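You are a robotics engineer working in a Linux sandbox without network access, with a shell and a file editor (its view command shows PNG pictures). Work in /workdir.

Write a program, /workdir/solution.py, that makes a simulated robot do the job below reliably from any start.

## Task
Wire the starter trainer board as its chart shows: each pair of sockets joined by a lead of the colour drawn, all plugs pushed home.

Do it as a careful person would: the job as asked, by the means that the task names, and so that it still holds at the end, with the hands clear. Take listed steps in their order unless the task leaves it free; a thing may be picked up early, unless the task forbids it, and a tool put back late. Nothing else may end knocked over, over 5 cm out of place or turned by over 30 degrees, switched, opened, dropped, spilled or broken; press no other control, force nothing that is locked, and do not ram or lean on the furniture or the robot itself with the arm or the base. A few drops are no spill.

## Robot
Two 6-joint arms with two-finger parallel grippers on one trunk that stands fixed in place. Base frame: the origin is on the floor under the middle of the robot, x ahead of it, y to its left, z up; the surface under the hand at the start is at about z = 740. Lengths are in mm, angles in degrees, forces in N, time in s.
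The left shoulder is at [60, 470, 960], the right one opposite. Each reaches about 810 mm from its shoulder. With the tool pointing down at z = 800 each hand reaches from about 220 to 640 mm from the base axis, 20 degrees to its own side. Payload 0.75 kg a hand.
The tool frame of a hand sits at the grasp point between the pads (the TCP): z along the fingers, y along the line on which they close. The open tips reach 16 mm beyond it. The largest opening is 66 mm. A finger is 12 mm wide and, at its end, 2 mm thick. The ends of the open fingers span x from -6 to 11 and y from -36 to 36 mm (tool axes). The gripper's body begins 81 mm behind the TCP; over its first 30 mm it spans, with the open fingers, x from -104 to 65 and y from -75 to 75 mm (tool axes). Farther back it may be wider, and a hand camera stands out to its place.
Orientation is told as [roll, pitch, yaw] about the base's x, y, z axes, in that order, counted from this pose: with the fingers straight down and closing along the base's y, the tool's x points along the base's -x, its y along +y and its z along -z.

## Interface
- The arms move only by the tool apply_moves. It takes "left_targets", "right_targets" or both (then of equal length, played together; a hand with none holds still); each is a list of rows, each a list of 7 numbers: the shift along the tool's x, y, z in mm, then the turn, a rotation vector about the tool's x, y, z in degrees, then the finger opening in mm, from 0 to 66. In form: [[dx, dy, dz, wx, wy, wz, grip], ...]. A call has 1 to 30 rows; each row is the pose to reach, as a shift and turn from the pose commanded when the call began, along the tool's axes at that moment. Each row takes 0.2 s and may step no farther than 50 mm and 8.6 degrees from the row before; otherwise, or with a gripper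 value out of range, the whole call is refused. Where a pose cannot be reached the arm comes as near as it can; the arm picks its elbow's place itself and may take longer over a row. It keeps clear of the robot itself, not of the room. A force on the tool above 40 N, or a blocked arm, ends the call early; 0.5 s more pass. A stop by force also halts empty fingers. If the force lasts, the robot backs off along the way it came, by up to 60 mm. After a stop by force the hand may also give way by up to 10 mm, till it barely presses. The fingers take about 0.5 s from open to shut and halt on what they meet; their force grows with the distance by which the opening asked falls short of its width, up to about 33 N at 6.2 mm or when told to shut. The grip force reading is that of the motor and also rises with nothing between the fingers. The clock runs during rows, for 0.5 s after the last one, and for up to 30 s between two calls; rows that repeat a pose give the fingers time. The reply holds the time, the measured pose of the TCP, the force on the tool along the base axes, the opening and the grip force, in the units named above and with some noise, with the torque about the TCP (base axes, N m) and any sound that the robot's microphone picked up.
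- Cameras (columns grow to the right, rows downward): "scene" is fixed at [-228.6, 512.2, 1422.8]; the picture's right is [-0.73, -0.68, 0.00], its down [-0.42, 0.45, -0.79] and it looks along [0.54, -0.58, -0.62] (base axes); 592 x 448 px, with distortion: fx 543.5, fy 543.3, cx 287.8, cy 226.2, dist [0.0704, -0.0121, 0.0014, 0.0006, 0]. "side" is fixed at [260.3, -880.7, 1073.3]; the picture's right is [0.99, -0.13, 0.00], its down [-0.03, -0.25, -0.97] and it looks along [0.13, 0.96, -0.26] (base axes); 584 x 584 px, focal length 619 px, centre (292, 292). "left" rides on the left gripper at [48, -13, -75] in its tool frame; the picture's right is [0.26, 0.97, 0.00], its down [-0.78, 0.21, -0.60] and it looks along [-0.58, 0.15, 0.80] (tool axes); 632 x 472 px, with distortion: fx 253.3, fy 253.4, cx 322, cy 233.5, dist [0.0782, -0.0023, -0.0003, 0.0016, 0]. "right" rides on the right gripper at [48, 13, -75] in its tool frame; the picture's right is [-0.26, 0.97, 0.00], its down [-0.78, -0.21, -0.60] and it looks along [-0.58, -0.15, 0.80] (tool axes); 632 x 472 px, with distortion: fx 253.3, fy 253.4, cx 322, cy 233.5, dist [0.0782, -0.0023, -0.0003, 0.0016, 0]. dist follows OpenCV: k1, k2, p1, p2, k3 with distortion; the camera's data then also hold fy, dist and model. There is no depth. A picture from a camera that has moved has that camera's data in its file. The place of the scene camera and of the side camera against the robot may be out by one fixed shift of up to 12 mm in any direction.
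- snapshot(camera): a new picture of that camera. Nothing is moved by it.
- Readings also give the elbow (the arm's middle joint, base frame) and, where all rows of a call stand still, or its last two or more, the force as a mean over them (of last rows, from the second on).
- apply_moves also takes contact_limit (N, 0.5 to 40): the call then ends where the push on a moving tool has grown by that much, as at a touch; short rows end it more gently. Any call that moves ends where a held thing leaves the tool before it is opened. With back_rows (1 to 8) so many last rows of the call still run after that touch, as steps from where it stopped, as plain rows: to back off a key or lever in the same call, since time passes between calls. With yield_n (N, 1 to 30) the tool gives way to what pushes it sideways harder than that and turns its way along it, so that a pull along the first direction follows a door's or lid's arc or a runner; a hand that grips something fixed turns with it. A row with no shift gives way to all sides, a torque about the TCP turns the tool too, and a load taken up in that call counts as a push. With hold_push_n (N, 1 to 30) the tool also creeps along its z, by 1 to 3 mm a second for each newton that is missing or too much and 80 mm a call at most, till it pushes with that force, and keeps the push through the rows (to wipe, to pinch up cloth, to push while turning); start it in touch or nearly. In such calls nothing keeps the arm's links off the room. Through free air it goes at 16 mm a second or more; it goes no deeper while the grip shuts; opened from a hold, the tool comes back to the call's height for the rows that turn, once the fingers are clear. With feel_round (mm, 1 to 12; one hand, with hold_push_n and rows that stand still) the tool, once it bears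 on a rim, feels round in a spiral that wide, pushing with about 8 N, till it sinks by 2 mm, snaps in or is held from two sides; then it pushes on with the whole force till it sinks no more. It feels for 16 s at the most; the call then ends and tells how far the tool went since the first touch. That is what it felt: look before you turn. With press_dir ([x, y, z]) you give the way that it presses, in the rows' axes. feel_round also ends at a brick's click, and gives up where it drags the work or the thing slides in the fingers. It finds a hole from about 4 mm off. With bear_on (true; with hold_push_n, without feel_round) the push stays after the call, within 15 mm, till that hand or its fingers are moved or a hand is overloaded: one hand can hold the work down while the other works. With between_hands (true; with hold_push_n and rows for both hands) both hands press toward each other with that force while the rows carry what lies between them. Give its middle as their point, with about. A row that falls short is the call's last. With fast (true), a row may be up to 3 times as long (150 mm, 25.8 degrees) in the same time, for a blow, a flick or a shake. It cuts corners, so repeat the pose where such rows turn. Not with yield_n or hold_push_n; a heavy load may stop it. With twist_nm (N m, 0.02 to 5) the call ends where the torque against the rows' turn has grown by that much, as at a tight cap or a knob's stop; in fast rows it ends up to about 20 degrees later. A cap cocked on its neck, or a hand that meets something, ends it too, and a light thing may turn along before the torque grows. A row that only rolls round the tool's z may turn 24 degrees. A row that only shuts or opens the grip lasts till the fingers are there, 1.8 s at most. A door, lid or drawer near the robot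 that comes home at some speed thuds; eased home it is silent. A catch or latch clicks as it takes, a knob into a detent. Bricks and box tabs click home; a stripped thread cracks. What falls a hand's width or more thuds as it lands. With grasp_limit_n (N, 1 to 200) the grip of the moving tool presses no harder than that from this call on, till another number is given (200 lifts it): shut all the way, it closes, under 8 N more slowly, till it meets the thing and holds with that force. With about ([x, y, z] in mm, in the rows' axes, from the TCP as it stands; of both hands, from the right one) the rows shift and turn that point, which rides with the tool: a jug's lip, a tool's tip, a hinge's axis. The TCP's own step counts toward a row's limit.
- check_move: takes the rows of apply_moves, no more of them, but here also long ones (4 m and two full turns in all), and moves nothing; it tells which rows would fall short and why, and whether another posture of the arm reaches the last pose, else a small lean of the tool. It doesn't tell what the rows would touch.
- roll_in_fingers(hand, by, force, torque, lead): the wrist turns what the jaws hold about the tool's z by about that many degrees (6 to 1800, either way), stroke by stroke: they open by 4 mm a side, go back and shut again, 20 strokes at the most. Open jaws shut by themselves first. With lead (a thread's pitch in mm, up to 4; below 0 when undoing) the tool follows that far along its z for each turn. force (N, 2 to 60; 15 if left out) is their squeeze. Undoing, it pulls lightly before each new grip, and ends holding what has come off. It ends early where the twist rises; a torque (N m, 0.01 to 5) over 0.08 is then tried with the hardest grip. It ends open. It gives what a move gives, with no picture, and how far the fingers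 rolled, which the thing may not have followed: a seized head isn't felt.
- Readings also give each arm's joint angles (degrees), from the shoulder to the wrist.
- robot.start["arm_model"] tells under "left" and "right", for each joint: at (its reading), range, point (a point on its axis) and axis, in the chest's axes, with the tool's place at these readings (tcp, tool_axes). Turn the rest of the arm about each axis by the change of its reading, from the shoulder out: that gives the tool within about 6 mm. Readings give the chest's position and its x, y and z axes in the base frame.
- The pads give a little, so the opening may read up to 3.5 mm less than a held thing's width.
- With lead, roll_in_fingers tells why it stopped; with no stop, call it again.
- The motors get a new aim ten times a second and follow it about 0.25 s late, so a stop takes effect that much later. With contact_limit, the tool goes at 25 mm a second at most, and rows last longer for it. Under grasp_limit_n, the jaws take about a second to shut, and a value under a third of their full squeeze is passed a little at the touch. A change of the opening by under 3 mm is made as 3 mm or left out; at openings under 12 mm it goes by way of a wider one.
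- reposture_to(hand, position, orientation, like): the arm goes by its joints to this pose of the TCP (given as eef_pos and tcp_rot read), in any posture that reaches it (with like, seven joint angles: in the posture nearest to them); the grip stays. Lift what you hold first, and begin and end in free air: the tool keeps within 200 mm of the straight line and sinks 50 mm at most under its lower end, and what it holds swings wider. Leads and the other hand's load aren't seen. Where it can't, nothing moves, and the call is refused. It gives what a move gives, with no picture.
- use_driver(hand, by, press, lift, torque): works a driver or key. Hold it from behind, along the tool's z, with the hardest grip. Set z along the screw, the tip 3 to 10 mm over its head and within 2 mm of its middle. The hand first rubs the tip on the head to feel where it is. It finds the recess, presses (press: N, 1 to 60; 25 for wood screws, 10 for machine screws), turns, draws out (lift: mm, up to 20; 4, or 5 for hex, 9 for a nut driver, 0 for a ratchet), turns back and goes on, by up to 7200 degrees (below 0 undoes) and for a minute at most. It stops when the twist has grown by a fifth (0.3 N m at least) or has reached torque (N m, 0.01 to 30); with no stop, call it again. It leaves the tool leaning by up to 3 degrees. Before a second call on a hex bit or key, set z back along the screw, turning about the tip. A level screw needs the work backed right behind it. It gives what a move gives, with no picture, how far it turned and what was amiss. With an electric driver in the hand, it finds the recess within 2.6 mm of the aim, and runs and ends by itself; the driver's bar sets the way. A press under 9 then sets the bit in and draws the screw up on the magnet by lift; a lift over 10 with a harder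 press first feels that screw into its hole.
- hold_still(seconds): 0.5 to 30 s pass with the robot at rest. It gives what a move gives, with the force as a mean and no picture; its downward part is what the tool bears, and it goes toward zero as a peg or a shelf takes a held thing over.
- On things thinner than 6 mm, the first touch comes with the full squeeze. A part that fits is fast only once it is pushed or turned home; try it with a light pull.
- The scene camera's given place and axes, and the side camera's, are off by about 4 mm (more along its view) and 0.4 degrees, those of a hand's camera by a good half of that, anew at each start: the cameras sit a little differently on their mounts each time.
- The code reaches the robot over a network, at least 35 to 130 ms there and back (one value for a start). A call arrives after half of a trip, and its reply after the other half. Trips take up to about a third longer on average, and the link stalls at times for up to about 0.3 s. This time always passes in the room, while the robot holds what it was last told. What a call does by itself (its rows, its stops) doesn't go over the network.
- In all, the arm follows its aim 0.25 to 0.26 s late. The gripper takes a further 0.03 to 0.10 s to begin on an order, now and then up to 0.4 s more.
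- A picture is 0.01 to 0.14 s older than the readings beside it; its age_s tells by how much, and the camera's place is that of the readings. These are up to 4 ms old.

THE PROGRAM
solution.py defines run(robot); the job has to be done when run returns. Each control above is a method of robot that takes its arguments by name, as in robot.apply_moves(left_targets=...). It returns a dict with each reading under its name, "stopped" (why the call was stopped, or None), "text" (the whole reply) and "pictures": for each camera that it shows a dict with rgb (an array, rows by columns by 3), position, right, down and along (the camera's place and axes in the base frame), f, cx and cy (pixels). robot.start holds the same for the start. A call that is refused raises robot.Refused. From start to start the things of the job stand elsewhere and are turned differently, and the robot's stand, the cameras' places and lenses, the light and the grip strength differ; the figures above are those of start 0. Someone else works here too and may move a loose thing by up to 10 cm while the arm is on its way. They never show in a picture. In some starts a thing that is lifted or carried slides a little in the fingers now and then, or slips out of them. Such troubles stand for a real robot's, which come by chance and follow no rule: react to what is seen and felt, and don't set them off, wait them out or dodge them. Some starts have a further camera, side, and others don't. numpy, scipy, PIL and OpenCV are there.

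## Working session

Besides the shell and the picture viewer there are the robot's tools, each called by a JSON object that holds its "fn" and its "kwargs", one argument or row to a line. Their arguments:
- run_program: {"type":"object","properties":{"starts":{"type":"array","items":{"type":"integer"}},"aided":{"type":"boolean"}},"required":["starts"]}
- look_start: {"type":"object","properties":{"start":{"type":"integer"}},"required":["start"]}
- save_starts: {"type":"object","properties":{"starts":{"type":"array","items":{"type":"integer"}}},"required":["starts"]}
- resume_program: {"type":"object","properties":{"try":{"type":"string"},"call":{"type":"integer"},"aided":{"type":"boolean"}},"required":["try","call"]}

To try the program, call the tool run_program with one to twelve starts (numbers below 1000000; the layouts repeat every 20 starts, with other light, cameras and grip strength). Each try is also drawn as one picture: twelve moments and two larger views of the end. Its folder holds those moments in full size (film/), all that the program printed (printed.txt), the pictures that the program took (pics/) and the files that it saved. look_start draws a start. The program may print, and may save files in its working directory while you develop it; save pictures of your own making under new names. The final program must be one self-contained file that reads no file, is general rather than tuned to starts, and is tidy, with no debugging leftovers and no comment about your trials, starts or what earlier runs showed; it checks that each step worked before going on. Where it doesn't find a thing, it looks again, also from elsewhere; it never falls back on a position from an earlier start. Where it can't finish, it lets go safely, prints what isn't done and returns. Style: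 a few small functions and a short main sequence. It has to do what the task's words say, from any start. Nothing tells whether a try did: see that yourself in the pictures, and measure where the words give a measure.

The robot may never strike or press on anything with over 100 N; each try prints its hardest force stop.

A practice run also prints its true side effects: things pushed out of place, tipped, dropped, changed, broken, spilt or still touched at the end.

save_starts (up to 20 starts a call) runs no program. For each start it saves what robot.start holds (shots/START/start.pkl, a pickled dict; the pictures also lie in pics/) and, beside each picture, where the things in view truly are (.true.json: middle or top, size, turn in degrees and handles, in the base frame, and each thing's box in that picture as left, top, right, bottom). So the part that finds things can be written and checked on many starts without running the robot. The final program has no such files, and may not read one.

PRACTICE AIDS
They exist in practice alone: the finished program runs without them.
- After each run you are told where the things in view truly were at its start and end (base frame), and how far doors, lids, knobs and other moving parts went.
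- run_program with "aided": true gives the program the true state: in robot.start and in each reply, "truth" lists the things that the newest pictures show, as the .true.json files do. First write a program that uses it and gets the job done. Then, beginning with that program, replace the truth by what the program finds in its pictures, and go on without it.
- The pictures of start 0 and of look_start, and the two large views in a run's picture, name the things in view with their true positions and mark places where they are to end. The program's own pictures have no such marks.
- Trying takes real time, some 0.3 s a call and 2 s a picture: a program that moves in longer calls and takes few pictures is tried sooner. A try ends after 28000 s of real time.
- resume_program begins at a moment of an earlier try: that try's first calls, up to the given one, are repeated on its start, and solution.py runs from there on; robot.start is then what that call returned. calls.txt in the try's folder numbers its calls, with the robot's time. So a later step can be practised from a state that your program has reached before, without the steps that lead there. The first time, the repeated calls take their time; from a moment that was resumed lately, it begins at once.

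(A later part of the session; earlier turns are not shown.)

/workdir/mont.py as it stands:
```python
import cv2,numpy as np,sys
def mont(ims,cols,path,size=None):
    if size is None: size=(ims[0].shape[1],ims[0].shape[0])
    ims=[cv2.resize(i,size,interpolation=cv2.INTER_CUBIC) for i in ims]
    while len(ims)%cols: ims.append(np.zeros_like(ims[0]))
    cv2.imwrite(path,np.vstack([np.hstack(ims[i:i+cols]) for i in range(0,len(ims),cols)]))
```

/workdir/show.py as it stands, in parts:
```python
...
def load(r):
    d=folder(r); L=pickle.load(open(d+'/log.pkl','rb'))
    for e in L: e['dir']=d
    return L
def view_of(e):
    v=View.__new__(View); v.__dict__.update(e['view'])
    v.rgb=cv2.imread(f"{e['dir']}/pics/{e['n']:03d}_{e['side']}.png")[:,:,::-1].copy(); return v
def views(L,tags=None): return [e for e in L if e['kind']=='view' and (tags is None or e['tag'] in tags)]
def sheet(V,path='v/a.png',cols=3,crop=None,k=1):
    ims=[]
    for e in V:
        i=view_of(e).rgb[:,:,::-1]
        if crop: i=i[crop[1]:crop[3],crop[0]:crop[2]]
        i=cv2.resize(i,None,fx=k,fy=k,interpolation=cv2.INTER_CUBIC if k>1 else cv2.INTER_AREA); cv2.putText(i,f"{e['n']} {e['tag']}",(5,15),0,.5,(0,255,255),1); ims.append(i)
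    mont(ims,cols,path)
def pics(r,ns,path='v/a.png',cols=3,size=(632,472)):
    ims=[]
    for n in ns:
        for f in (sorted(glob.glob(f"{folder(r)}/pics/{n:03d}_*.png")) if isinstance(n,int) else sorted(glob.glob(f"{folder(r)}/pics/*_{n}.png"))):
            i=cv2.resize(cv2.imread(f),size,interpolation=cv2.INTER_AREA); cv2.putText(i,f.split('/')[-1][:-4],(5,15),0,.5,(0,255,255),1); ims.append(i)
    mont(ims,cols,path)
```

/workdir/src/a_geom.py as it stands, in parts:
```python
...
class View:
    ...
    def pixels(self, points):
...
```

{"fn": "run_program", "kwargs": {
  "starts": [1]
}}

```text
start 1: the program ran to its end; ended at 585 s after 492 calls; force stops 1, the hardest at 40 N; side effects: tr yellow lead is still touched; picture: runs/008_start1/film.png
truly, at the start (base frame, mm): red patch lead middle [237.0, 323.0, 750.0]; red banana plug middle [219.0, 220.0, 769.0], turned 180.0 degrees; red banana plug middle [255.0, 220.0, 769.0], turned 180.0 degrees; red patch lead middle [309.0, 323.0, 750.0]; red banana plug middle [291.0, 220.0, 769.0], turned 180.0 degrees; red banana plug middle [327.0, 220.0, 769.0], turned 180.0 degrees; blue patch lead middle [381.0, 323.0, 750.0]; blue banana plug middle [363.0, 220.0, 769.0], turned 180.0 degrees; blue banana plug middle [399.0, 220.0, 769.0], turned 180.0 degrees; green patch lead middle [453.0, 323.0, 750.0]; green banana plug middle [435.0, 220.0, 769.0], turned 180.0 degrees; green banana plug middle [471.0, 220.0, 769.0], turned 180.0 degrees; yellow patch lead middle [237.0, -323.0, 750.0]; yellow banana plug middle [219.0, -220.0, 769.0], turned 0.0 degrees; yellow banana plug middle [255.0, -220.0, 769.0], turned 0.0 degrees; yellow patch lead middle [309.0, -323.0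, 750.0]
truly, at the end (base frame, mm): red patch lead middle [252.0, 68.0, 788.0]; red banana plug middle [374.0, 18.0, 785.0], turned -90.0 degrees; red banana plug middle [306.0, 186.0, 753.0], turned 71.0 degrees; red patch lead middle [304.0, 52.0, 779.0]; red banana plug middle [392.0, -25.0, 784.0], turned 134.0 degrees; red banana plug middle [351.0, 169.0, 767.0], turned -39.0 degrees; blue patch lead middle [403.0, 167.0, 779.0]; blue banana plug middle [331.0, 76.0, 768.0], turned 41.0 degrees; blue banana plug middle [324.0, 146.0, 762.0], turned -94.0 degrees; green patch lead middle [296.0, 113.0, 765.0]; green banana plug middle [343.0, -20.0, 773.0], turned -14.0 degrees; green banana plug middle [270.0, 95.0, 785.0], turned -101.0 degrees; yellow patch lead middle [209.0, -11.0, 812.0]; yellow banana plug middle [297.0, 35.0, 771.0], turned -100.0 degrees; yellow banana plug middle [298.0, -53.0, 764.0], turned -73.0 degrees; yellow patch lead middle [277.0, -151.0, 772.0]
far: 1, the hardest at 40 N']
[453 543s] near [-0.35 -0.28 -1.42]
[455 544s] !! apply_moves ['stops so far: 1, the hardest at 40 N']
[456 545s] !! apply_moves ['stops so far: 1, the hardest at 40 N']
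[456 545s] push 4 [ 0.02  0.5  -1.8 ] [-2.5, -1.8, 5.5]
[457 546s] !! apply_moves ['stops so far: 1, the hardest at 40 N']
[458 546s] NO SNAP [-0.59  0.25 -1.67]
[459 547s] !! apply_moves ['stops so far: 1, the hardest at 40 N']
[460 549s] !! apply_moves ['stops so far: 1, the hardest at 40 N']
[461 549s] seated [[ 5.48  6.16 30.  ]]
[462 550s] !! apply_moves ['stops so far: 1, the hardest at 40 N']
[462 550s] ==== 0B right blue
[463 552s] !! apply_moves ['stops so far: 1, the hardest at 40 N']
[464 552s] above [ 439.81 -218.38  792.  ] -171.00000000000003 0.6077814084328907
[466 555s] !! apply_moves ['stops so far: 1, the hardest at 40 N']
[467 555s] pre 60 [[-0.01  0.02  0.  ]] -174.00000000000003
[468 556s] !! apply_moves ['stops so far: 1, the hardest at 40 N']
[469 558s] !! apply_moves ['stops so far: 1, the hardest at 40 N']
[469 558s] settled [0.29 0.19 1.06]
[470 559s] !! apply_moves ['stops so far: 1, the hardest at 40 N']
[471 559s] closed 10.6 [-0.57  0.29  0.99] []
[472 560s] !! apply_moves ['stops so far: 1, the hardest at 40 N']
[473 562s] !! apply_moves ['stops so far: 1, the hardest at 40 N']
[474 566s] !! apply_moves ['stops so far: 1, the hardest at 40 N']
[475 566s] hover 10.4 [[-0.43 -0.16  0.  ]]
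[476 568s] !! apply_moves ['stops so far: 1, the hardest at 40 N']
[477 568s] !! apply_moves ['stops so far: 1, the hardest at 40 N']
[478 570s] !! apply_moves ['stops so far: 1, the hardest at 40 N']
[479 570s] !! apply_moves ['stops so far: 1, the hardest at 40 N']
[480 572s] !! apply_moves ['stops so far: 1, the hardest at 40 N']
[480 572s] near [ 2.75 -1.24 -1.11]
[482 573s] !! apply_moves ['stops so far: 1, the hardest at 40 N']
[483 574s] !! apply_moves ['stops so far: 1, the hardest at 40 N']
[483 574s] push 4 [ 2.73 -1.37 -0.51] [-5.2, -8.5, 5.7]
[484 575s] !! apply_moves ['stops so far: 1, the hardest at 40 N']
[485 575s] NO SNAP [ 2.35 -2.74 -0.57]
[486 576s] !! apply_moves ['stops so far: 1, the hardest at 40 N']
[487 578s] !! apply_moves ['stops so far: 1, the hardest at 40 N']
[488 578s] seated []
[489 579s] !! apply_moves ['stops so far: 1, the hardest at 40 N']
[491 580s] !! apply_moves ['stops so far: 1, the hardest at 40 N']
[492 585s] !! apply_moves ['stops so far: 1, the hardest at 40 N']
[492 585s] real time 1472.5083813667297
```

```bash
cd /workdir; grep -v "stops so far" runs/008*/printed.txt | grep -v "sight\|match" | cut -c1-220 | head -170
```

```text
[4 5s] cal [321.1    4.09  -0.6 ] [-0. -0. -0.  0.  0. -0. -0.  0. -0.  0.  0.  0.  0.  0. -0.] [ 0.   -0.04 -0.01  0.53  0.15 -0.26  0.01  0.   -0.02 -0.    0.01 -0.    0.02  0.    0.  ] [0.01 0.05]
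[6 8s] cal [321.09   4.03  -0.38] [-0. -0.  0.  0.  0. -0. -0.  0. -0.  0.  0.  0.  0.  0. -0.] [-0.02 -0.01  0.22  0.5  -0.11 -0.46  0.11  0.06 -0.17 -0.   -0.03 -0.16  0.21 -0.36 -0.14] [0.03 0.21]
[8 11s] cal [319.82  -0.1   -0.09] [ 0.  0. -0.  0. -0. -0.  0. -0. -0.  0.  0.  0. -0. -0.  0.] [-0.   -0.22  0.4   0.47 -0.02 -0.87  0.35 -2.69 -1.15 -0.01  0.01  0.03  0.03 -0.24  0.37] [0.03 0.19]
[10 15s] cal [320.2   -0.12  -0.31] [-0. -0. -0.  0.  0. -0.  0.  0. -0. -0.  0.  0.  0.  0.  0.] [ 0.   -0.55  0.13  0.48 -0.11 -0.65 -0.05 -2.56 -0.95  0.08  0.06  0.03 -0.18 -0.75  0.41] [0.04 0.16]
[12 18s] cal [320.11   1.46   0.08] [ 0. -0. -0.  0.  0. -0. -0. -0.  0. -0.  0.  0. -0.  0. -0.] [ 0.   -0.1  -0.09  0.54 -0.16 -1.07 -0.43 -2.66 -1.16  0.14  0.22  0.02  0.04 -0.62  0.7 ] [0.07 0.21]
[14 20s] cal [320.38   2.11   0.23] [-0. -0.  0. -0.  0.  0. -0.  0.  0.  0. -0. -0.  0. -0. -0.] [ 0.    0.11 -0.22  0.51 -0.1  -1.25 -0.41 -2.91 -1.15  0.09  0.25  0.02  0.11 -0.49  0.39] [0.08 0.25]
[16 24s] cal [319.9    1.51   0.2 ] [ 0.  0.  0.  0.  0.  0. -0. -0.  0. -0. -0. -0. -0.  0.  0.] [ 0.    0.03 -0.27  0.54 -0.07 -1.22 -0.34 -3.05 -1.47  0.05  0.23  0.03  0.06 -0.67  0.73] [0.08 0.3 ]
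[18 27s] cal [319.91   1.5    0.2 ] [-0.  0.  0.  0.  0. -0. -0.  0.  0. -0.  0. -0.  0. -0. -0.] [-0.    0.04 -0.27  0.54 -0.06 -1.21 -0.35 -3.07 -1.49  0.05  0.23  0.03  0.06 -0.67  0.71] [0.08 0.29]
[18 27s] racked [('yellow', array([ 218.09, -219.42,  792.  ])), ('yellow', array([ 254.05, -219.26,  792.  ])), ('yellow', array([ 289.82, -219.06,  792.  ])), ('yellow', array([ 325.82, -218.89,  792.  ])), ('yellow', 
[22 36s] cal [320.17   1.46   0.2 ] [ 0.21  0.21 -0.41 -0.81 -1.29  2.75  0.15 -0.32  0.07 -0.06 -0.48 -1.79 -0.25  0.25 -0.08] [-0.03  0.04 -0.28  0.54 -0.07 -1.22 -0.36 -3.05 -1.44  0.06  0.23  0.01  0.06 -0.66  0.68] 
[24 38s] cal [320.5    1.19   0.12] [ 1.33 -0.22  0.03 -2.52 -1.67  3.06  0.13 -0.08 -0.21  0.33 -0.31 -1.95 -0.34  0.2  -0.02] [-0.07  0.03 -0.26  0.54 -0.07 -1.21 -0.35 -3.06 -1.46  0.05  0.22  0.03  0.06 -0.66  0.7 ] 
[26 42s] cal [323.63  -0.53  -0.25] [ 1.26  0.82 -0.25 -2.34 -1.77  4.55 -3.66  0.15 -0.06 -0.01 -0.04 -0.01  0.41  0.17  0.43] [-0.45  0.05 -0.27  0.54 -0.06 -1.22 -0.34 -3.06 -1.47  0.05  0.23  0.03  0.06 -0.66  0.7 ] 
[28 47s] cal [324.31  -0.66  -0.32] [ 1.23  0.97 -0.46 -2.37 -1.55  4.44 -2.91 -0.    0.39  0.07 -0.26 -0.01  0.44  0.2  -0.05] [-0.52  0.08 -0.28  0.55 -0.06 -1.22 -0.33 -3.03 -1.37  0.06  0.22  0.03  0.08 -0.63  0.62] 
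[30 50s] cal [324.35  -0.57  -0.32] [ 1.27  0.8  -0.49 -2.43 -1.56  4.5  -3.02 -0.24  0.71  0.02 -0.24 -0.    0.36  0.07 -0.22] [-0.52  0.1  -0.29  0.55 -0.06 -1.23 -0.33 -3.01 -1.32  0.06  0.21  0.03  0.09 -0.62  0.58] 
[32 53s] cal [324.67  -0.75  -0.36] [ 1.24  0.79 -0.64 -2.45 -1.53  4.45 -2.94 -0.2   0.7   0.05 -0.23 -0.    0.3  -0.02 -0.35] [-0.56  0.1  -0.29  0.55 -0.06 -1.23 -0.33 -3.01 -1.32  0.06  0.21  0.03  0.09 -0.62  0.58] 
[34 57s] cal [324.6   -0.7   -0.35] [ 1.24  0.77 -0.71 -2.44 -1.53  4.46 -2.97 -0.19  0.69  0.05 -0.22 -0.    0.3  -0.13 -0.28] [-0.55  0.1  -0.29  0.55 -0.06 -1.23 -0.33 -3.01 -1.32  0.06  0.21  0.03  0.09 -0.62  0.58] 
[36 60s] cal [324.75  -0.69  -0.36] [ 1.22  0.78 -0.73 -2.43 -1.55  4.42 -2.99 -0.36  0.7   0.02 -0.22 -0.    0.32 -0.17 -0.12] [-0.57  0.11 -0.3   0.55 -0.06 -1.23 -0.32 -3.   -1.28  0.07  0.21  0.03  0.1  -0.6   0.55] 
[36 60s] racked [('red', array([223.18, 219.42, 792.  ])), ('red', array([258.82, 219.41, 792.  ])), ('red', array([294.98, 219.3 , 792.  ])), ('red', array([330.94, 219.15, 792.  ])), ('blue', array([367.61, 219.23, 792
[38 66s] ==== 3 right yellow
[40 69s] above [ 256.54 -219.7   792.  ] -90.00000000000001 0.6477204223077389
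[43 74s] pre 60 [[ 0.03 -0.4   0.  ]] -90.00000000000001
[44 75s] settled [-0.23 -0.41  0.22]
[46 76s] closed 10.6 [-0.43 -0.69 -0.03] []
[50 84s] hover 10.6 [[-0.03  0.41  0.  ]]
[55 90s] near [1.29 0.59 0.61]
[58 92s] push 4 [ 0.76  0.14 -1.36] [0.9, 1.8, 1.2]
[60 93s] NO SNAP [ 0.68 -0.72 -1.19]
[63 95s] seated [[ 0.07  2.74 30.  ]]
[64 97s] ==== 2 right yellow
[66 99s] above [ 223.68 -223.08  792.  ] -93.00000000000003 0.6489344362464102
[69 103s] pre 60 [[0.09 0.55 0.  ]] -93.00000000000003
[74 109s] settled [0.32 1.3  0.72]
[76 110s] closed 10.6 [0.18 1.21 1.  ] []
[80 118s] hover 10.4 [[-0.27  0.12  0.  ]]
[85 123s] near [ 1.99 -0.33 -0.85]
[88 125s] push 4 [ 2.9   0.15 -1.03] [-2.8, -8.9, 5.9]
[90 126s] NO SNAP [ 2.55 -0.51 -0.73]
[93 129s] seated []
[95 131s] ==== 4 right yellow
[97 134s] above [ 329.18 -221.9   792.  ] -90.00000000000001 0.6523562690304945
[100 139s] pre 60 [[-0.28  0.96  0.  ]] -90.00000000000001
[105 144s] settled [-1.79  0.99 -0.17]
[107 146s] closed 10.6 [-1.15  1.34  0.22] []
[111 153s] hover 10.6 [[-0.09  0.66  0.  ]]
[116 158s] near [ 0.65 -1.53  0.13]
[119 161s] push 4 [ 0.16  0.42 -2.24] [-0.5, 1.1, 7.2]
[121 162s] NO SNAP [-0.13  0.5  -1.78]
[124 164s] seated []
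[125 166s] ==== A1 right yellow
[127 167s] above [ 295.32 -216.96  792.  ] -162.00000000000003 0.5644373937972137
[130 170s] pre 60 [[0.27 0.85 0.  ]] -165.00000000000003
[134 175s] settled [-0.25  0.7  -0.22]
[136 176s] closed 10.6 [-0.92  0.43 -0.14] [[-0.93  0.37  0.  ]]
[140 182s] hover 10.6 [[-0.34 -0.21  0.  ]]
[145 187s] near [-0.8   0.08 -0.02]
[148 190s] push 4 [ 0.36  0.46 -0.91] [-4.0, -2.9, 7.7]
[150 191s] NO SNAP [ 0.14 -0.15 -0.69]
[153 193s] seated []
[155 195s] ==== 96 right yellow
[157 197s] above [ 400.73 -221.19  792.  ] -90.00000000000001 0.6508227548873948
[160 201s] pre 60 [[-0.09 -0.67  0.  ]] -90.00000000000001
[162 204s] settled [-0.33  0.23 -0.8 ]
[164 205s] closed 10.6 [-0.2   0.25 -0.61] []
[168 213s] hover 10.6 [[-0.66 -0.22  0.  ]]
[173 218s] near [ 1.08 -0.54 -0.36]
[176 221s] push 4 [ 0.37  0.17 -5.13] [1.4, 3.7, 7.3]
[177 222s] push 8 [-0.33 -0.62 -9.61] [-4.4, -5.1, 5.5]
[178 223s] push 12 [  0.09  -0.62 -13.19] [-1.4, -1.7, 15.1]
[179 224s] push 16 [  0.1   -0.52 -16.28] [-4.4, -5.0, 19.0]
[181 225s] SNAP [ -0.22  -0.48 -16.25]
[184 227s] seated [[-0.51 -0.41 30.  ]]
[185 229s] ==== 1 right yellow
[187 231s] above [ 367.96 -217.68  792.  ] -171.00000000000003 0.5629904064663318
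[190 234s] pre 60 [[0.07 0.2  0.  ]] -174.00000000000003
[191 235s] settled [-0.1  -0.14  0.31]
[193 236s] closed 10.6 [-1.01 -0.47  0.14] [[-0.55  0.32  0.  ]]
[197 243s] hover 10.6 [[-0.73 -0.27  0.  ]]
[202 249s] near [ 3.14 -0.38  0.79]
[205 251s] push 4 [ 2.96  0.97 -0.41] [-1.0, -2.0, 6.1]
[207 252s] NO SNAP [3.98 1.11 0.03]
[210 254s] seated []
[214 261s] ==== X1 left green
[216 264s] above [475.45 218.23 792.  ] 90.0 0.5997096818175217
[219 269s] pre 60 [[0.8  0.04 0.  ]] 87.0
[224 274s] settled [-0.87  0.02 -1.7 ]
[226 275s] closed 10.6 [-0.64 -0.51 -1.62] []
[230 283s] hover 10.6 [[-0.12  0.33  0.  ]]
[234 288s] near [ 0.48 -0.    0.48]
[237 290s] push 4 [ 0.52 -0.47 -4.45] [-5.1, 6.3, 4.8]
[238 291s] push 8 [ 0.46 -0.   -8.08] [2.0, -8.3, 7.0]
[239 292s] push 12 [ -0.19   1.25 -11.39] [4.5, -8.0, 15.2]
[240 293s] push 16 [ -0.15   0.81 -14.71] [0.6, -1.0, 14.6]
[241 294s] push 20 [  0.25   0.73 -16.64] [-5.0, 4.1, 19.0]
[243 295s] SNAP [ -0.49   0.29 -16.53]
[246 298s] seated [[-0.64  0.75 30.  ]]
[247 300s] ==== 98 left green
[249 302s] above [443.81 214.58 792.  ] 159.0 0.6478939444667077
[252 306s] pre 60 [[ 0.86 -0.55  0.  ]] 162.0
[253 307s] settled [-0.01 -0.92  0.44]
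[255 308s] closed 10.6 [-2.48 -1.27 -0.2 ] []
[259 316s] hover 10.4 [[-0.83  1.04  0.  ]]
[264 321s] near [ 0.91 -0.01  0.27]
[267 323s] push 4 [ 1.19 -0.43 -1.77] [-1.8, 4.2, 10.2]
[269 324s] NO SNAP [ 1.05 -0.25 -1.09]
[272 327s] seated []
[274 329s] ==== X2 left blue
[276 332s] above [403.07 218.31 792.  ] 90.0 0.6177899647261034
[279 337s] pre 60 [[0.84 0.4  0.  ]] 90.0
[280 338s] settled [0.25 0.05 1.42]
[282 340s] closed 10.6 [ 0.09 -0.11  0.68] []
[286 348s] hover 10.6 [[0.1  0.58 0.  ]]
[291 353s] near [ 0.72 -0.37  0.41]
[294 355s] push 4 [ 0.21 -0.16 -2.2 ] [-1.3, 1.8, 4.4]
[296 356s] NO SNAP [-0.53 -0.32 -2.17]
[299 359s] seated []
[300 360s] ==== 0A left blue
[302 362s] above [371.37 215.65 792.  ] 141.0 0.6288058476481471
[305 366s] pre 60 [[0.17 0.27 0.  ]] 144.0
[310 371s] settled [ 0.19 -1.77  0.32]
[312 373s] closed 10.6 [-2.55 -1.68  0.26] []
[316 379s] hover 10.6 [[-0.21  0.31  0.  ]]
[321 384s] near [0.53 0.17 0.22]
[324 387s] push 4 [ 0.92 -1.4  -1.01] [3.9, -4.9, 12.7]
[326 388s] NO SNAP [ 0.72 -1.62 -1.21]
[329 390s] seated []
[331 392s] ==== +A left red
[333 394s] above [257.48 219.2  792.  ] 9.0 0.0182315437862927
[334 394s] check left hand would fall short: row 8, 9 (row 8: joint 6 at its end (1 is at the shoulder); short by 44.0 mm and 8.0 degrees; another posture of the arm reaches the
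[335 394s] check left hand would fall short: row 9, 10 (row 9: joint 6 at its end (1 is at the shoulder); short by 3.0 mm and 15.0 degrees; another posture of the arm reaches th
[338 401s] pre 45 [] -177.00000000000003
[341 405s] settled [ 0.28 -0.1   0.36]
[343 406s] closed 0.0 [-0.33 -0.08 -0.04] []
[343 406s] TROUBLE missed
[346 410s] ==== 97 left red
[348 416s] above [223.1  219.12 792.  ] 81.0 0.693966400433273
[351 421s] pre 60 [[1.34 0.77 0.  ]] 78.0
[353 424s] settled [-0.19  0.36 -0.48]
[355 425s] closed 10.6 [-0.31 -0.05 -0.33] []
[359 433s] hover 10.6 [[-0.48  0.17  0.  ]]
[364 438s] near [-0.33  1.46 -2.99]
[367 440s] push 4 [-0.48  1.37 -3.52] [-3.3, 6.7, 5.2]
[368 442s] push 8 [-1.05  2.28 -7.39] [-1.6, 3.6, 7.4]
[369 442s] push 12 [ -0.78   2.35 -10.28] [3.7, -4.3, 16.1]
[370 443s] push 16 [ -0.78   2.54 -10.88] [-0.5, 1.0, 20.0]
[371 444s] push 20 [ -0.5    2.23 -11.67] [3.7, -3.7, 24.0]
[372 445s] push 24 [ -0.39   2.22 -12.99] [-4.8, 7.3, 24.5]
[373 446s] push 28 [ -0.59   2.62 -15.81] [-2.1, 2.7, 27.7]
[374 447s] push 32 [ -0.96   3.55 -20.8 ] [4.5, -5.6, 29.2]
[376 448s] SNAP [ -1.83   3.05 -21.15]
[379 452s] seated [[-1.11  1.25 30.  ]]
[381 454s] ==== +B left red
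[383 456s] above [330.95 219.33 792.  ] 90.0 0.7139016556171908
[386 461s] pre 60 [[1.47 0.11 0.  ]] 87.0
[391 467s] settled [-1.8  -0.18  0.01]
[393 468s] closed 10.6 [-2.02 -0.53  0.23] []
[396 475s] TROUBLE stopped in row 16 (left hand): the force on the tool passed its limit at 40 N (the readings are from after the stop); the commanded pose is now the measured one
[399 477s] ==== 95 left red
[401 479s] above [298.8  222.84 792.  ] -122.99999999999999 0.7021828290981107
[404 483s] pre 60 [[-0.69 -0.15  0.  ]] -120.00000000000001
[409 489s] settled [ 0.91 -1.79  2.79]
[411 490s] closed 10.6 [ 0.35 -2.19  2.53] [[ 0.15 -1.77  0.  ]]
[415 497s] hover 10.6 [[-0.62  0.46  0.  ]]
[420 503s] near [ 0.3   0.52 -1.39]
[423 505s] push 4 [0.67 0.3  0.  ] [-3.0, 3.0, 7.2]
[425 506s] NO SNAP [0.43 0.13 0.02]
[428 508s] seated []
[432 515s] ==== A2 right blue
[434 518s] above [ 472.54 -222.05  792.  ] -90.00000000000001 0.5686741628543668
[437 523s] pre 60 [[-0.22 -0.58  0.  ]] -90.00000000000001
[442 529s] settled [-0.6   0.76 -0.82]
```

View /workdir/runs/008_start1/film.png

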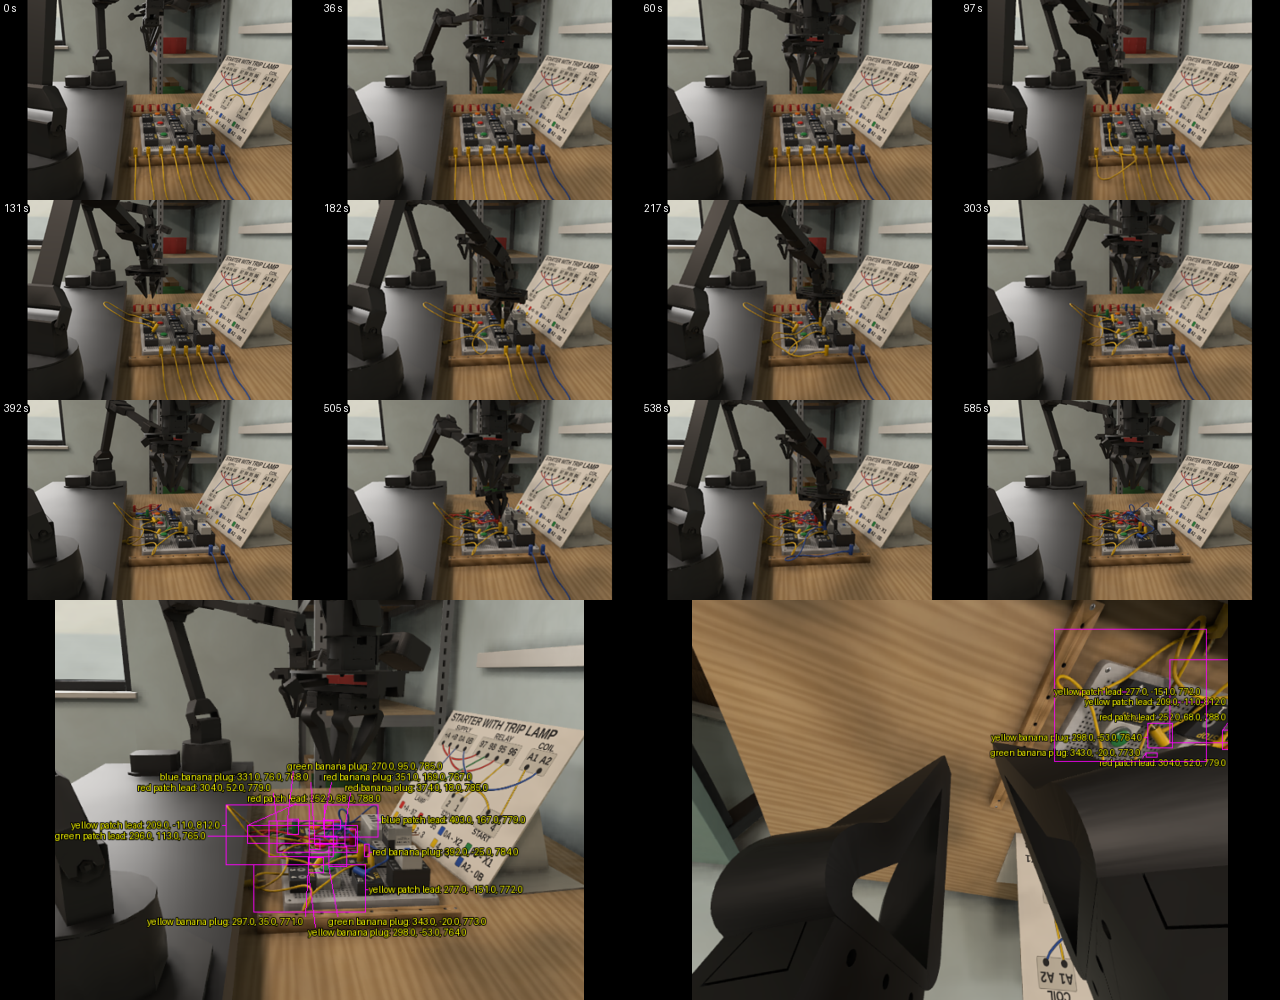

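```bash
cd /workdir; python - <<'E'
from show import *
L=load(8); V=views(L,['plug_in'])
print(len(V))
W=[v for i,v in enumerate(V) if i%4 in (1,2)]
ims=[]
for e in W:
    i=view_of(e).rgb[:,:,::-1]; x=270 if e['side']=='right' else 275
    i=cv2.resize(i[110:250,x:x+100],None,fx=2.3,fy=2.3,interpolation=cv2.INTER_CUBIC); cv2.putText(i,str(e['n']),(5,15),0,.5,(0,255,255),1); ims.append(i)
mont(ims,8,'v/a.png')
pics(8,[299,328,333,348,383,393,397,401,213],'v/b.png',3,(560,420))
E
```

```text
56[ WARN:0@0.508] global loadsave.cpp:275 findDecoder imread_('/workdir/runs/008_start1/pics/056_right.png'): can't open/read file: check file path/integrity
Traceback (most recent call last):
  File "<stdin>", line 7, in <module>
  File "/workdir/show.py", line 13, in view_of
    v.rgb=cv2.imread(f"{e['dir']}/pics/{e['n']:03d}_{e['side']}.png")[:,:,::-1].copy(); return v
          ~~~~~~~~~~~~~~~~~~~~~~~~~~~~~~~~~~~~~~~~~~~~~~~~~~~~~~~~~~~^^^^^^^^^^
TypeError: 'NoneType' object is not subscriptable
```

View /workdir/v/a.png

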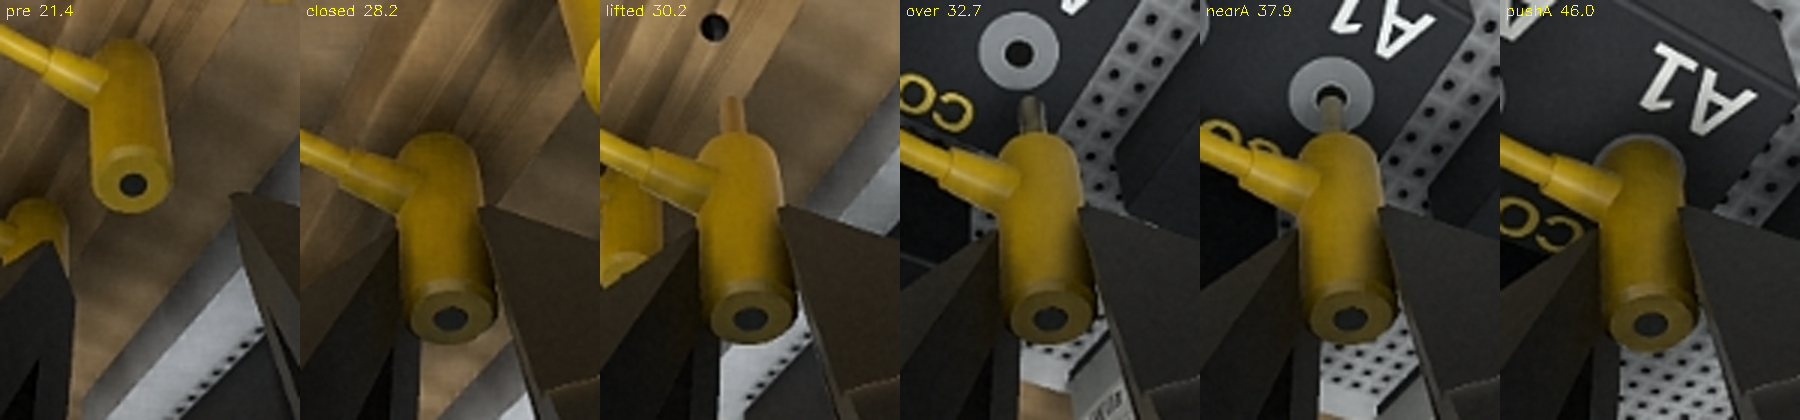

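View /workdir/v/b.png

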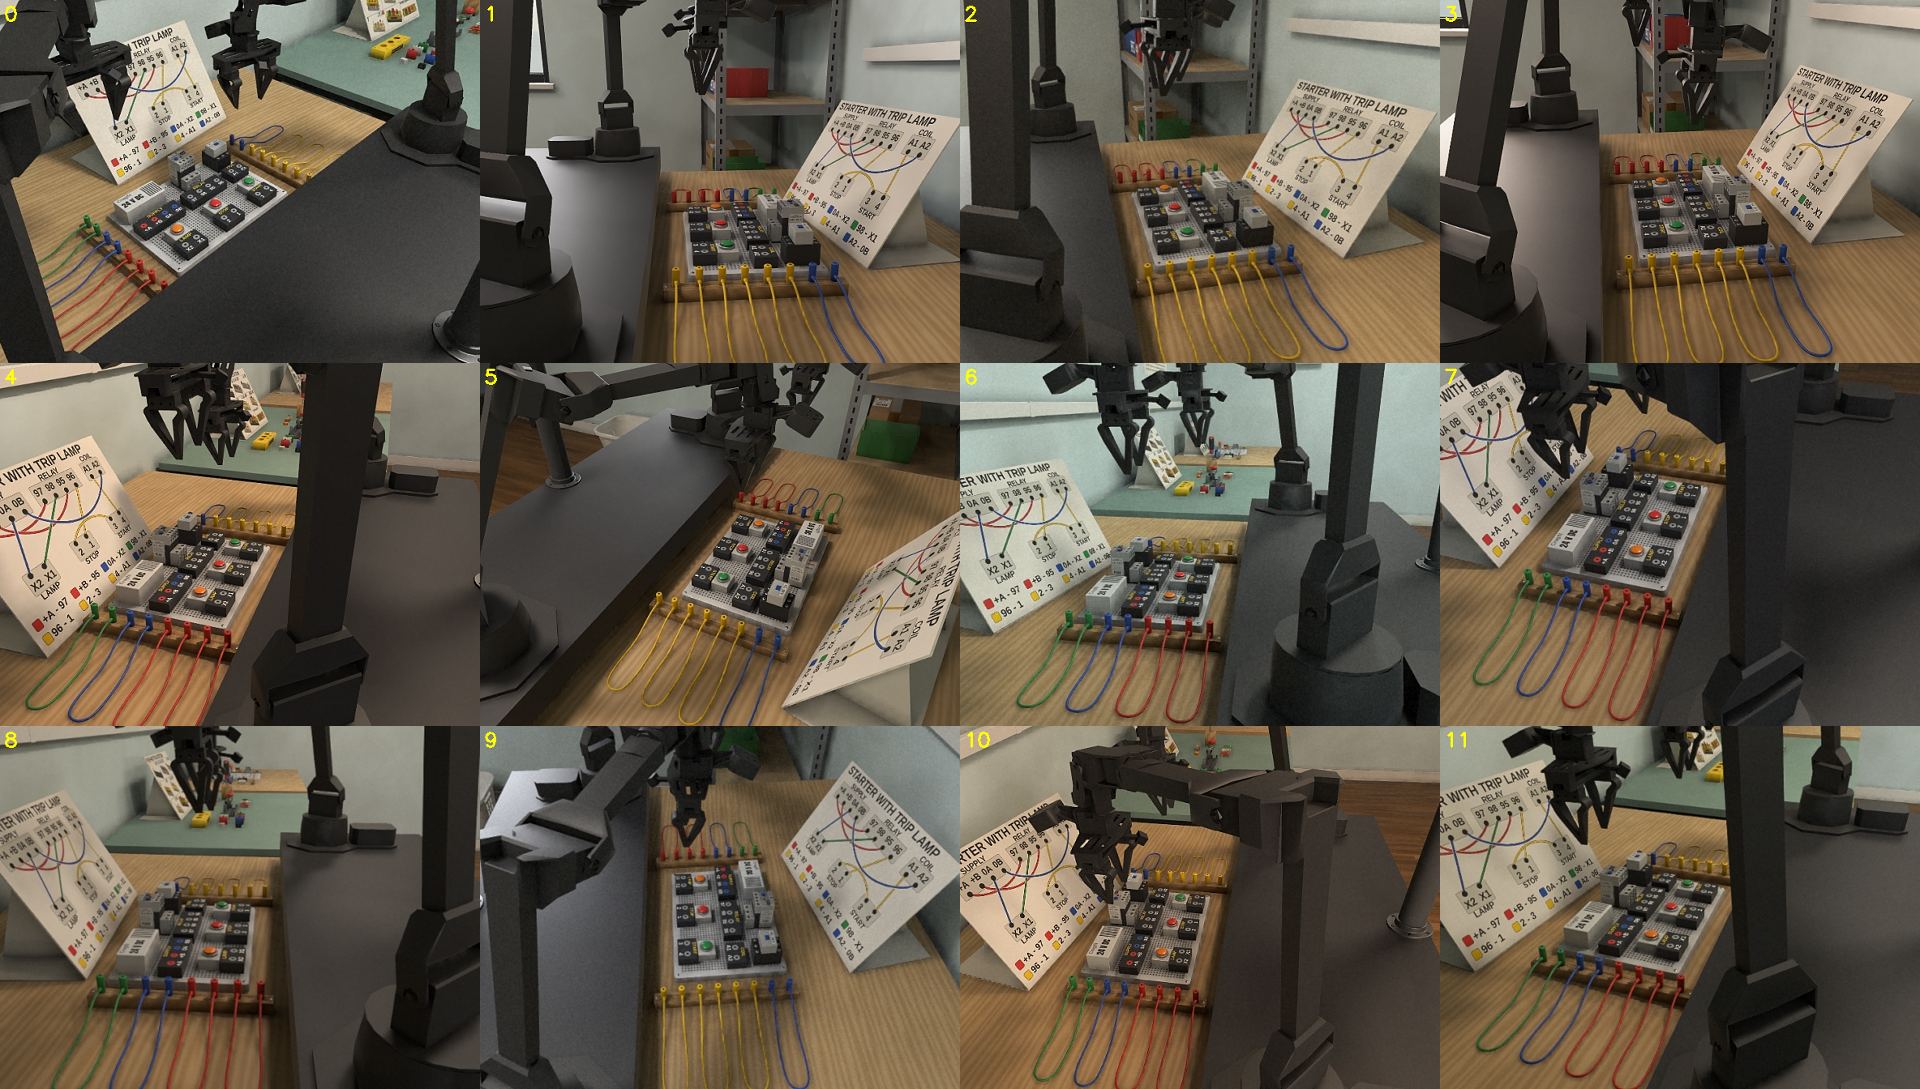

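```bash
cd /workdir; rm v/a.png v/b.png; ls runs/008*/pics | grep png | tr '\n' ' '; echo; sed -n 36,66p runs/008*/calls.txt | tr '\n' ';'; python -c "
from show import *
print([e['n'] for e in views(load(8))])"
```

```text
000_left.png 000_right.png 000_scene.png 000_side.png 005_right.png 007_right.png 010_right.png 012_right.png 015_right.png 017_right.png 020_right.png 022_right.png 028_left.png 030_left.png 033_left.png 035_left.png 038_left.png 041_left.png 043_left.png 046_left.png 051_right.png 055_right.png 058_right.png 063_right.png 070_right.png 075_right.png 078_right.png 082_right.png 086_right.png 094_right.png 099_right.png 105_right.png 110_right.png 113_right.png 116_scene.png 118_right.png 122_right.png 129_right.png 134_right.png 141_right.png 145_right.png 149_right.png 152_right.png 155_right.png 162_right.png 167_right.png 173_right.png 177_right.png 181_right.png 183_scene.png 185_right.png 188_right.png 193_right.png 197_right.png 204_right.png 211_right.png 214_right.png 218_right.png 221_right.png 224_right.png 229_right.png 235_right.png 239_right.png 242_right.png 244_scene.png 248_left.png 251_left.png 259_left.png 263_left.png 269_left.png 277_left.png 280_left.png 284_left.png 287_left.png 290_left.png 294_left.png 301_left.png 305_left.png 308_left.png 310_scene.png 312_left.png 315_left.png 318_left.png 323_left.png 329_left.png 333_left.png 336_left.png 339_left.png 342_left.png 350_left.png 354_left.png 360_left.png 365_left.png 368_left.png 370_scene.png 372_left.png 377_left.png 382_left.png 383_left.png 388_left.png 391_left.png 395_left.png 399_left.png 406_left.png 417_left.png 420_left.png 422_scene.png 424_left.png 427_left.png 434_left.png 438_left.png 443_left.png 446_left.png 453_left.png 457_left.png 463_left.png 468_left.png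 471_left.png 473_scene.png 477_right.png 480_right.png 487_right.png 492_right.png 498_right.png 502_right.png 505_right.png 508_right.png 511_right.png 515_right.png 520_right.png 526_right.png 530_right.png 533_right.png 535_scene.png 
36 60.3 s snapshot;37 63.6 s apply_moves;38 66.4 s apply_moves;39 68.8 s apply_moves;40 68.9 s snapshot;41 69.0 s check_move;42 73.6 s apply_moves;43 73.6 s snapshot;44 75.3 s apply_moves;45 76.5 s apply_moves;46 76.5 s snapshot;47 78.5 s apply_moves;48 80.1 s apply_moves;49 84.3 s apply_moves;50 84.4 s snapshot;51 85.5 s apply_moves;52 86.5 s apply_moves;53 87.5 s apply_moves;54 88.5 s apply_moves;55 89.5 s apply_moves;56 89.5 s snapshot;57 90.7 s apply_moves;58 91.7 s apply_moves;59 92.6 s apply_moves;60 92.7 s snapshot;61 93.9 s apply_moves;62 95.3 s apply_moves;63 95.3 s snapshot;64 96.7 s apply_moves;65 98.7 s apply_moves;66 98.7 s snapshot;[4, 6, 8, 10, 12, 14, 16, 18, 22, 24, 26, 28, 30, 32, 34, 36, 40, 43, 46, 50, 56, 60, 63, 66, 69, 76, 80, 86, 90, 93, 97, 100, 107, 111, 117, 121, 124, 127, 130, 136, 140, 146, 150, 153, 157, 160, 164, 168, 174, 181, 184, 187, 190, 193, 197, 203, 207, 210, 216, 219, 226, 230, 235, 243, 246, 249, 252, 255, 259, 265, 269, 272, 276, 279, 282, 286, 292, 296, 299, 302, 305, 312, 316, 322, 326, 329, 333, 338, 343, 344, 348, 351, 355, 359, 365, 376, 379, 383, 386, 393, 397, 401, 404, 411, 415, 421, 425, 428, 434, 437, 444, 448, 454, 458, 461, 464, 467, 471, 475, 481, 485, 488]
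```

```bash
cd /workdir; python - <<'E'
s=open('show.py').read()
s=s.replace("""    for e in L: e['dir']=d
""","""    F=sorted((f for f in glob.glob(d+'/pics/*.png') if f.endswith(('left.png','right.png')) and int(f.split('/')[-1].split('_')[0])>0),key=lambda f:int(f.split('/')[-1].split('_')[0]))
    V=[e for e in L if e['kind']=='view']
    if len(F)!=len(V): print('pictures',len(F),'views',len(V))
    for e,f in zip(V[::-1],F[::-1]): e['file']=f
""").replace("""cv2.imread(f"{e['dir']}/pics/{e['n']:03d}_{e['side']}.png")""","cv2.imread(e['file'])")
s+='''
def at(L,ns): return [e for n in ns for e in L if e['kind']=='view' and e['n']==n]
def hand_crops(W,path='v/a.png',cols=8,k=2.3):
    ims=[]
    for e in W:
        v=view_of(e); i=v.rgb[:,:,::-1]; x,y=v.pixels(e['pose'][0]).astype(int)
        i=cv2.resize(i[y-100:y+40,x-50:x+50],None,fx=k,fy=k,interpolation=cv2.INTER_CUBIC); cv2.putText(i,str(e['n']),(5,15),0,.5,(0,255,255),1); ims.append(i)
    mont(ims,cols,path)
'''
open('show.py','w').write(s)
E
python - <<'E'
from show import *
L=load(8); V=views(L,['plug_in'])
hand_crops([v for i,v in enumerate(V) if i%4 in (1,2)])
sheet(at(L,[93,210,299,329,333,383,393,397,401]),'v/b.png',3,k=.88)
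E
```

```text
(no output)
```

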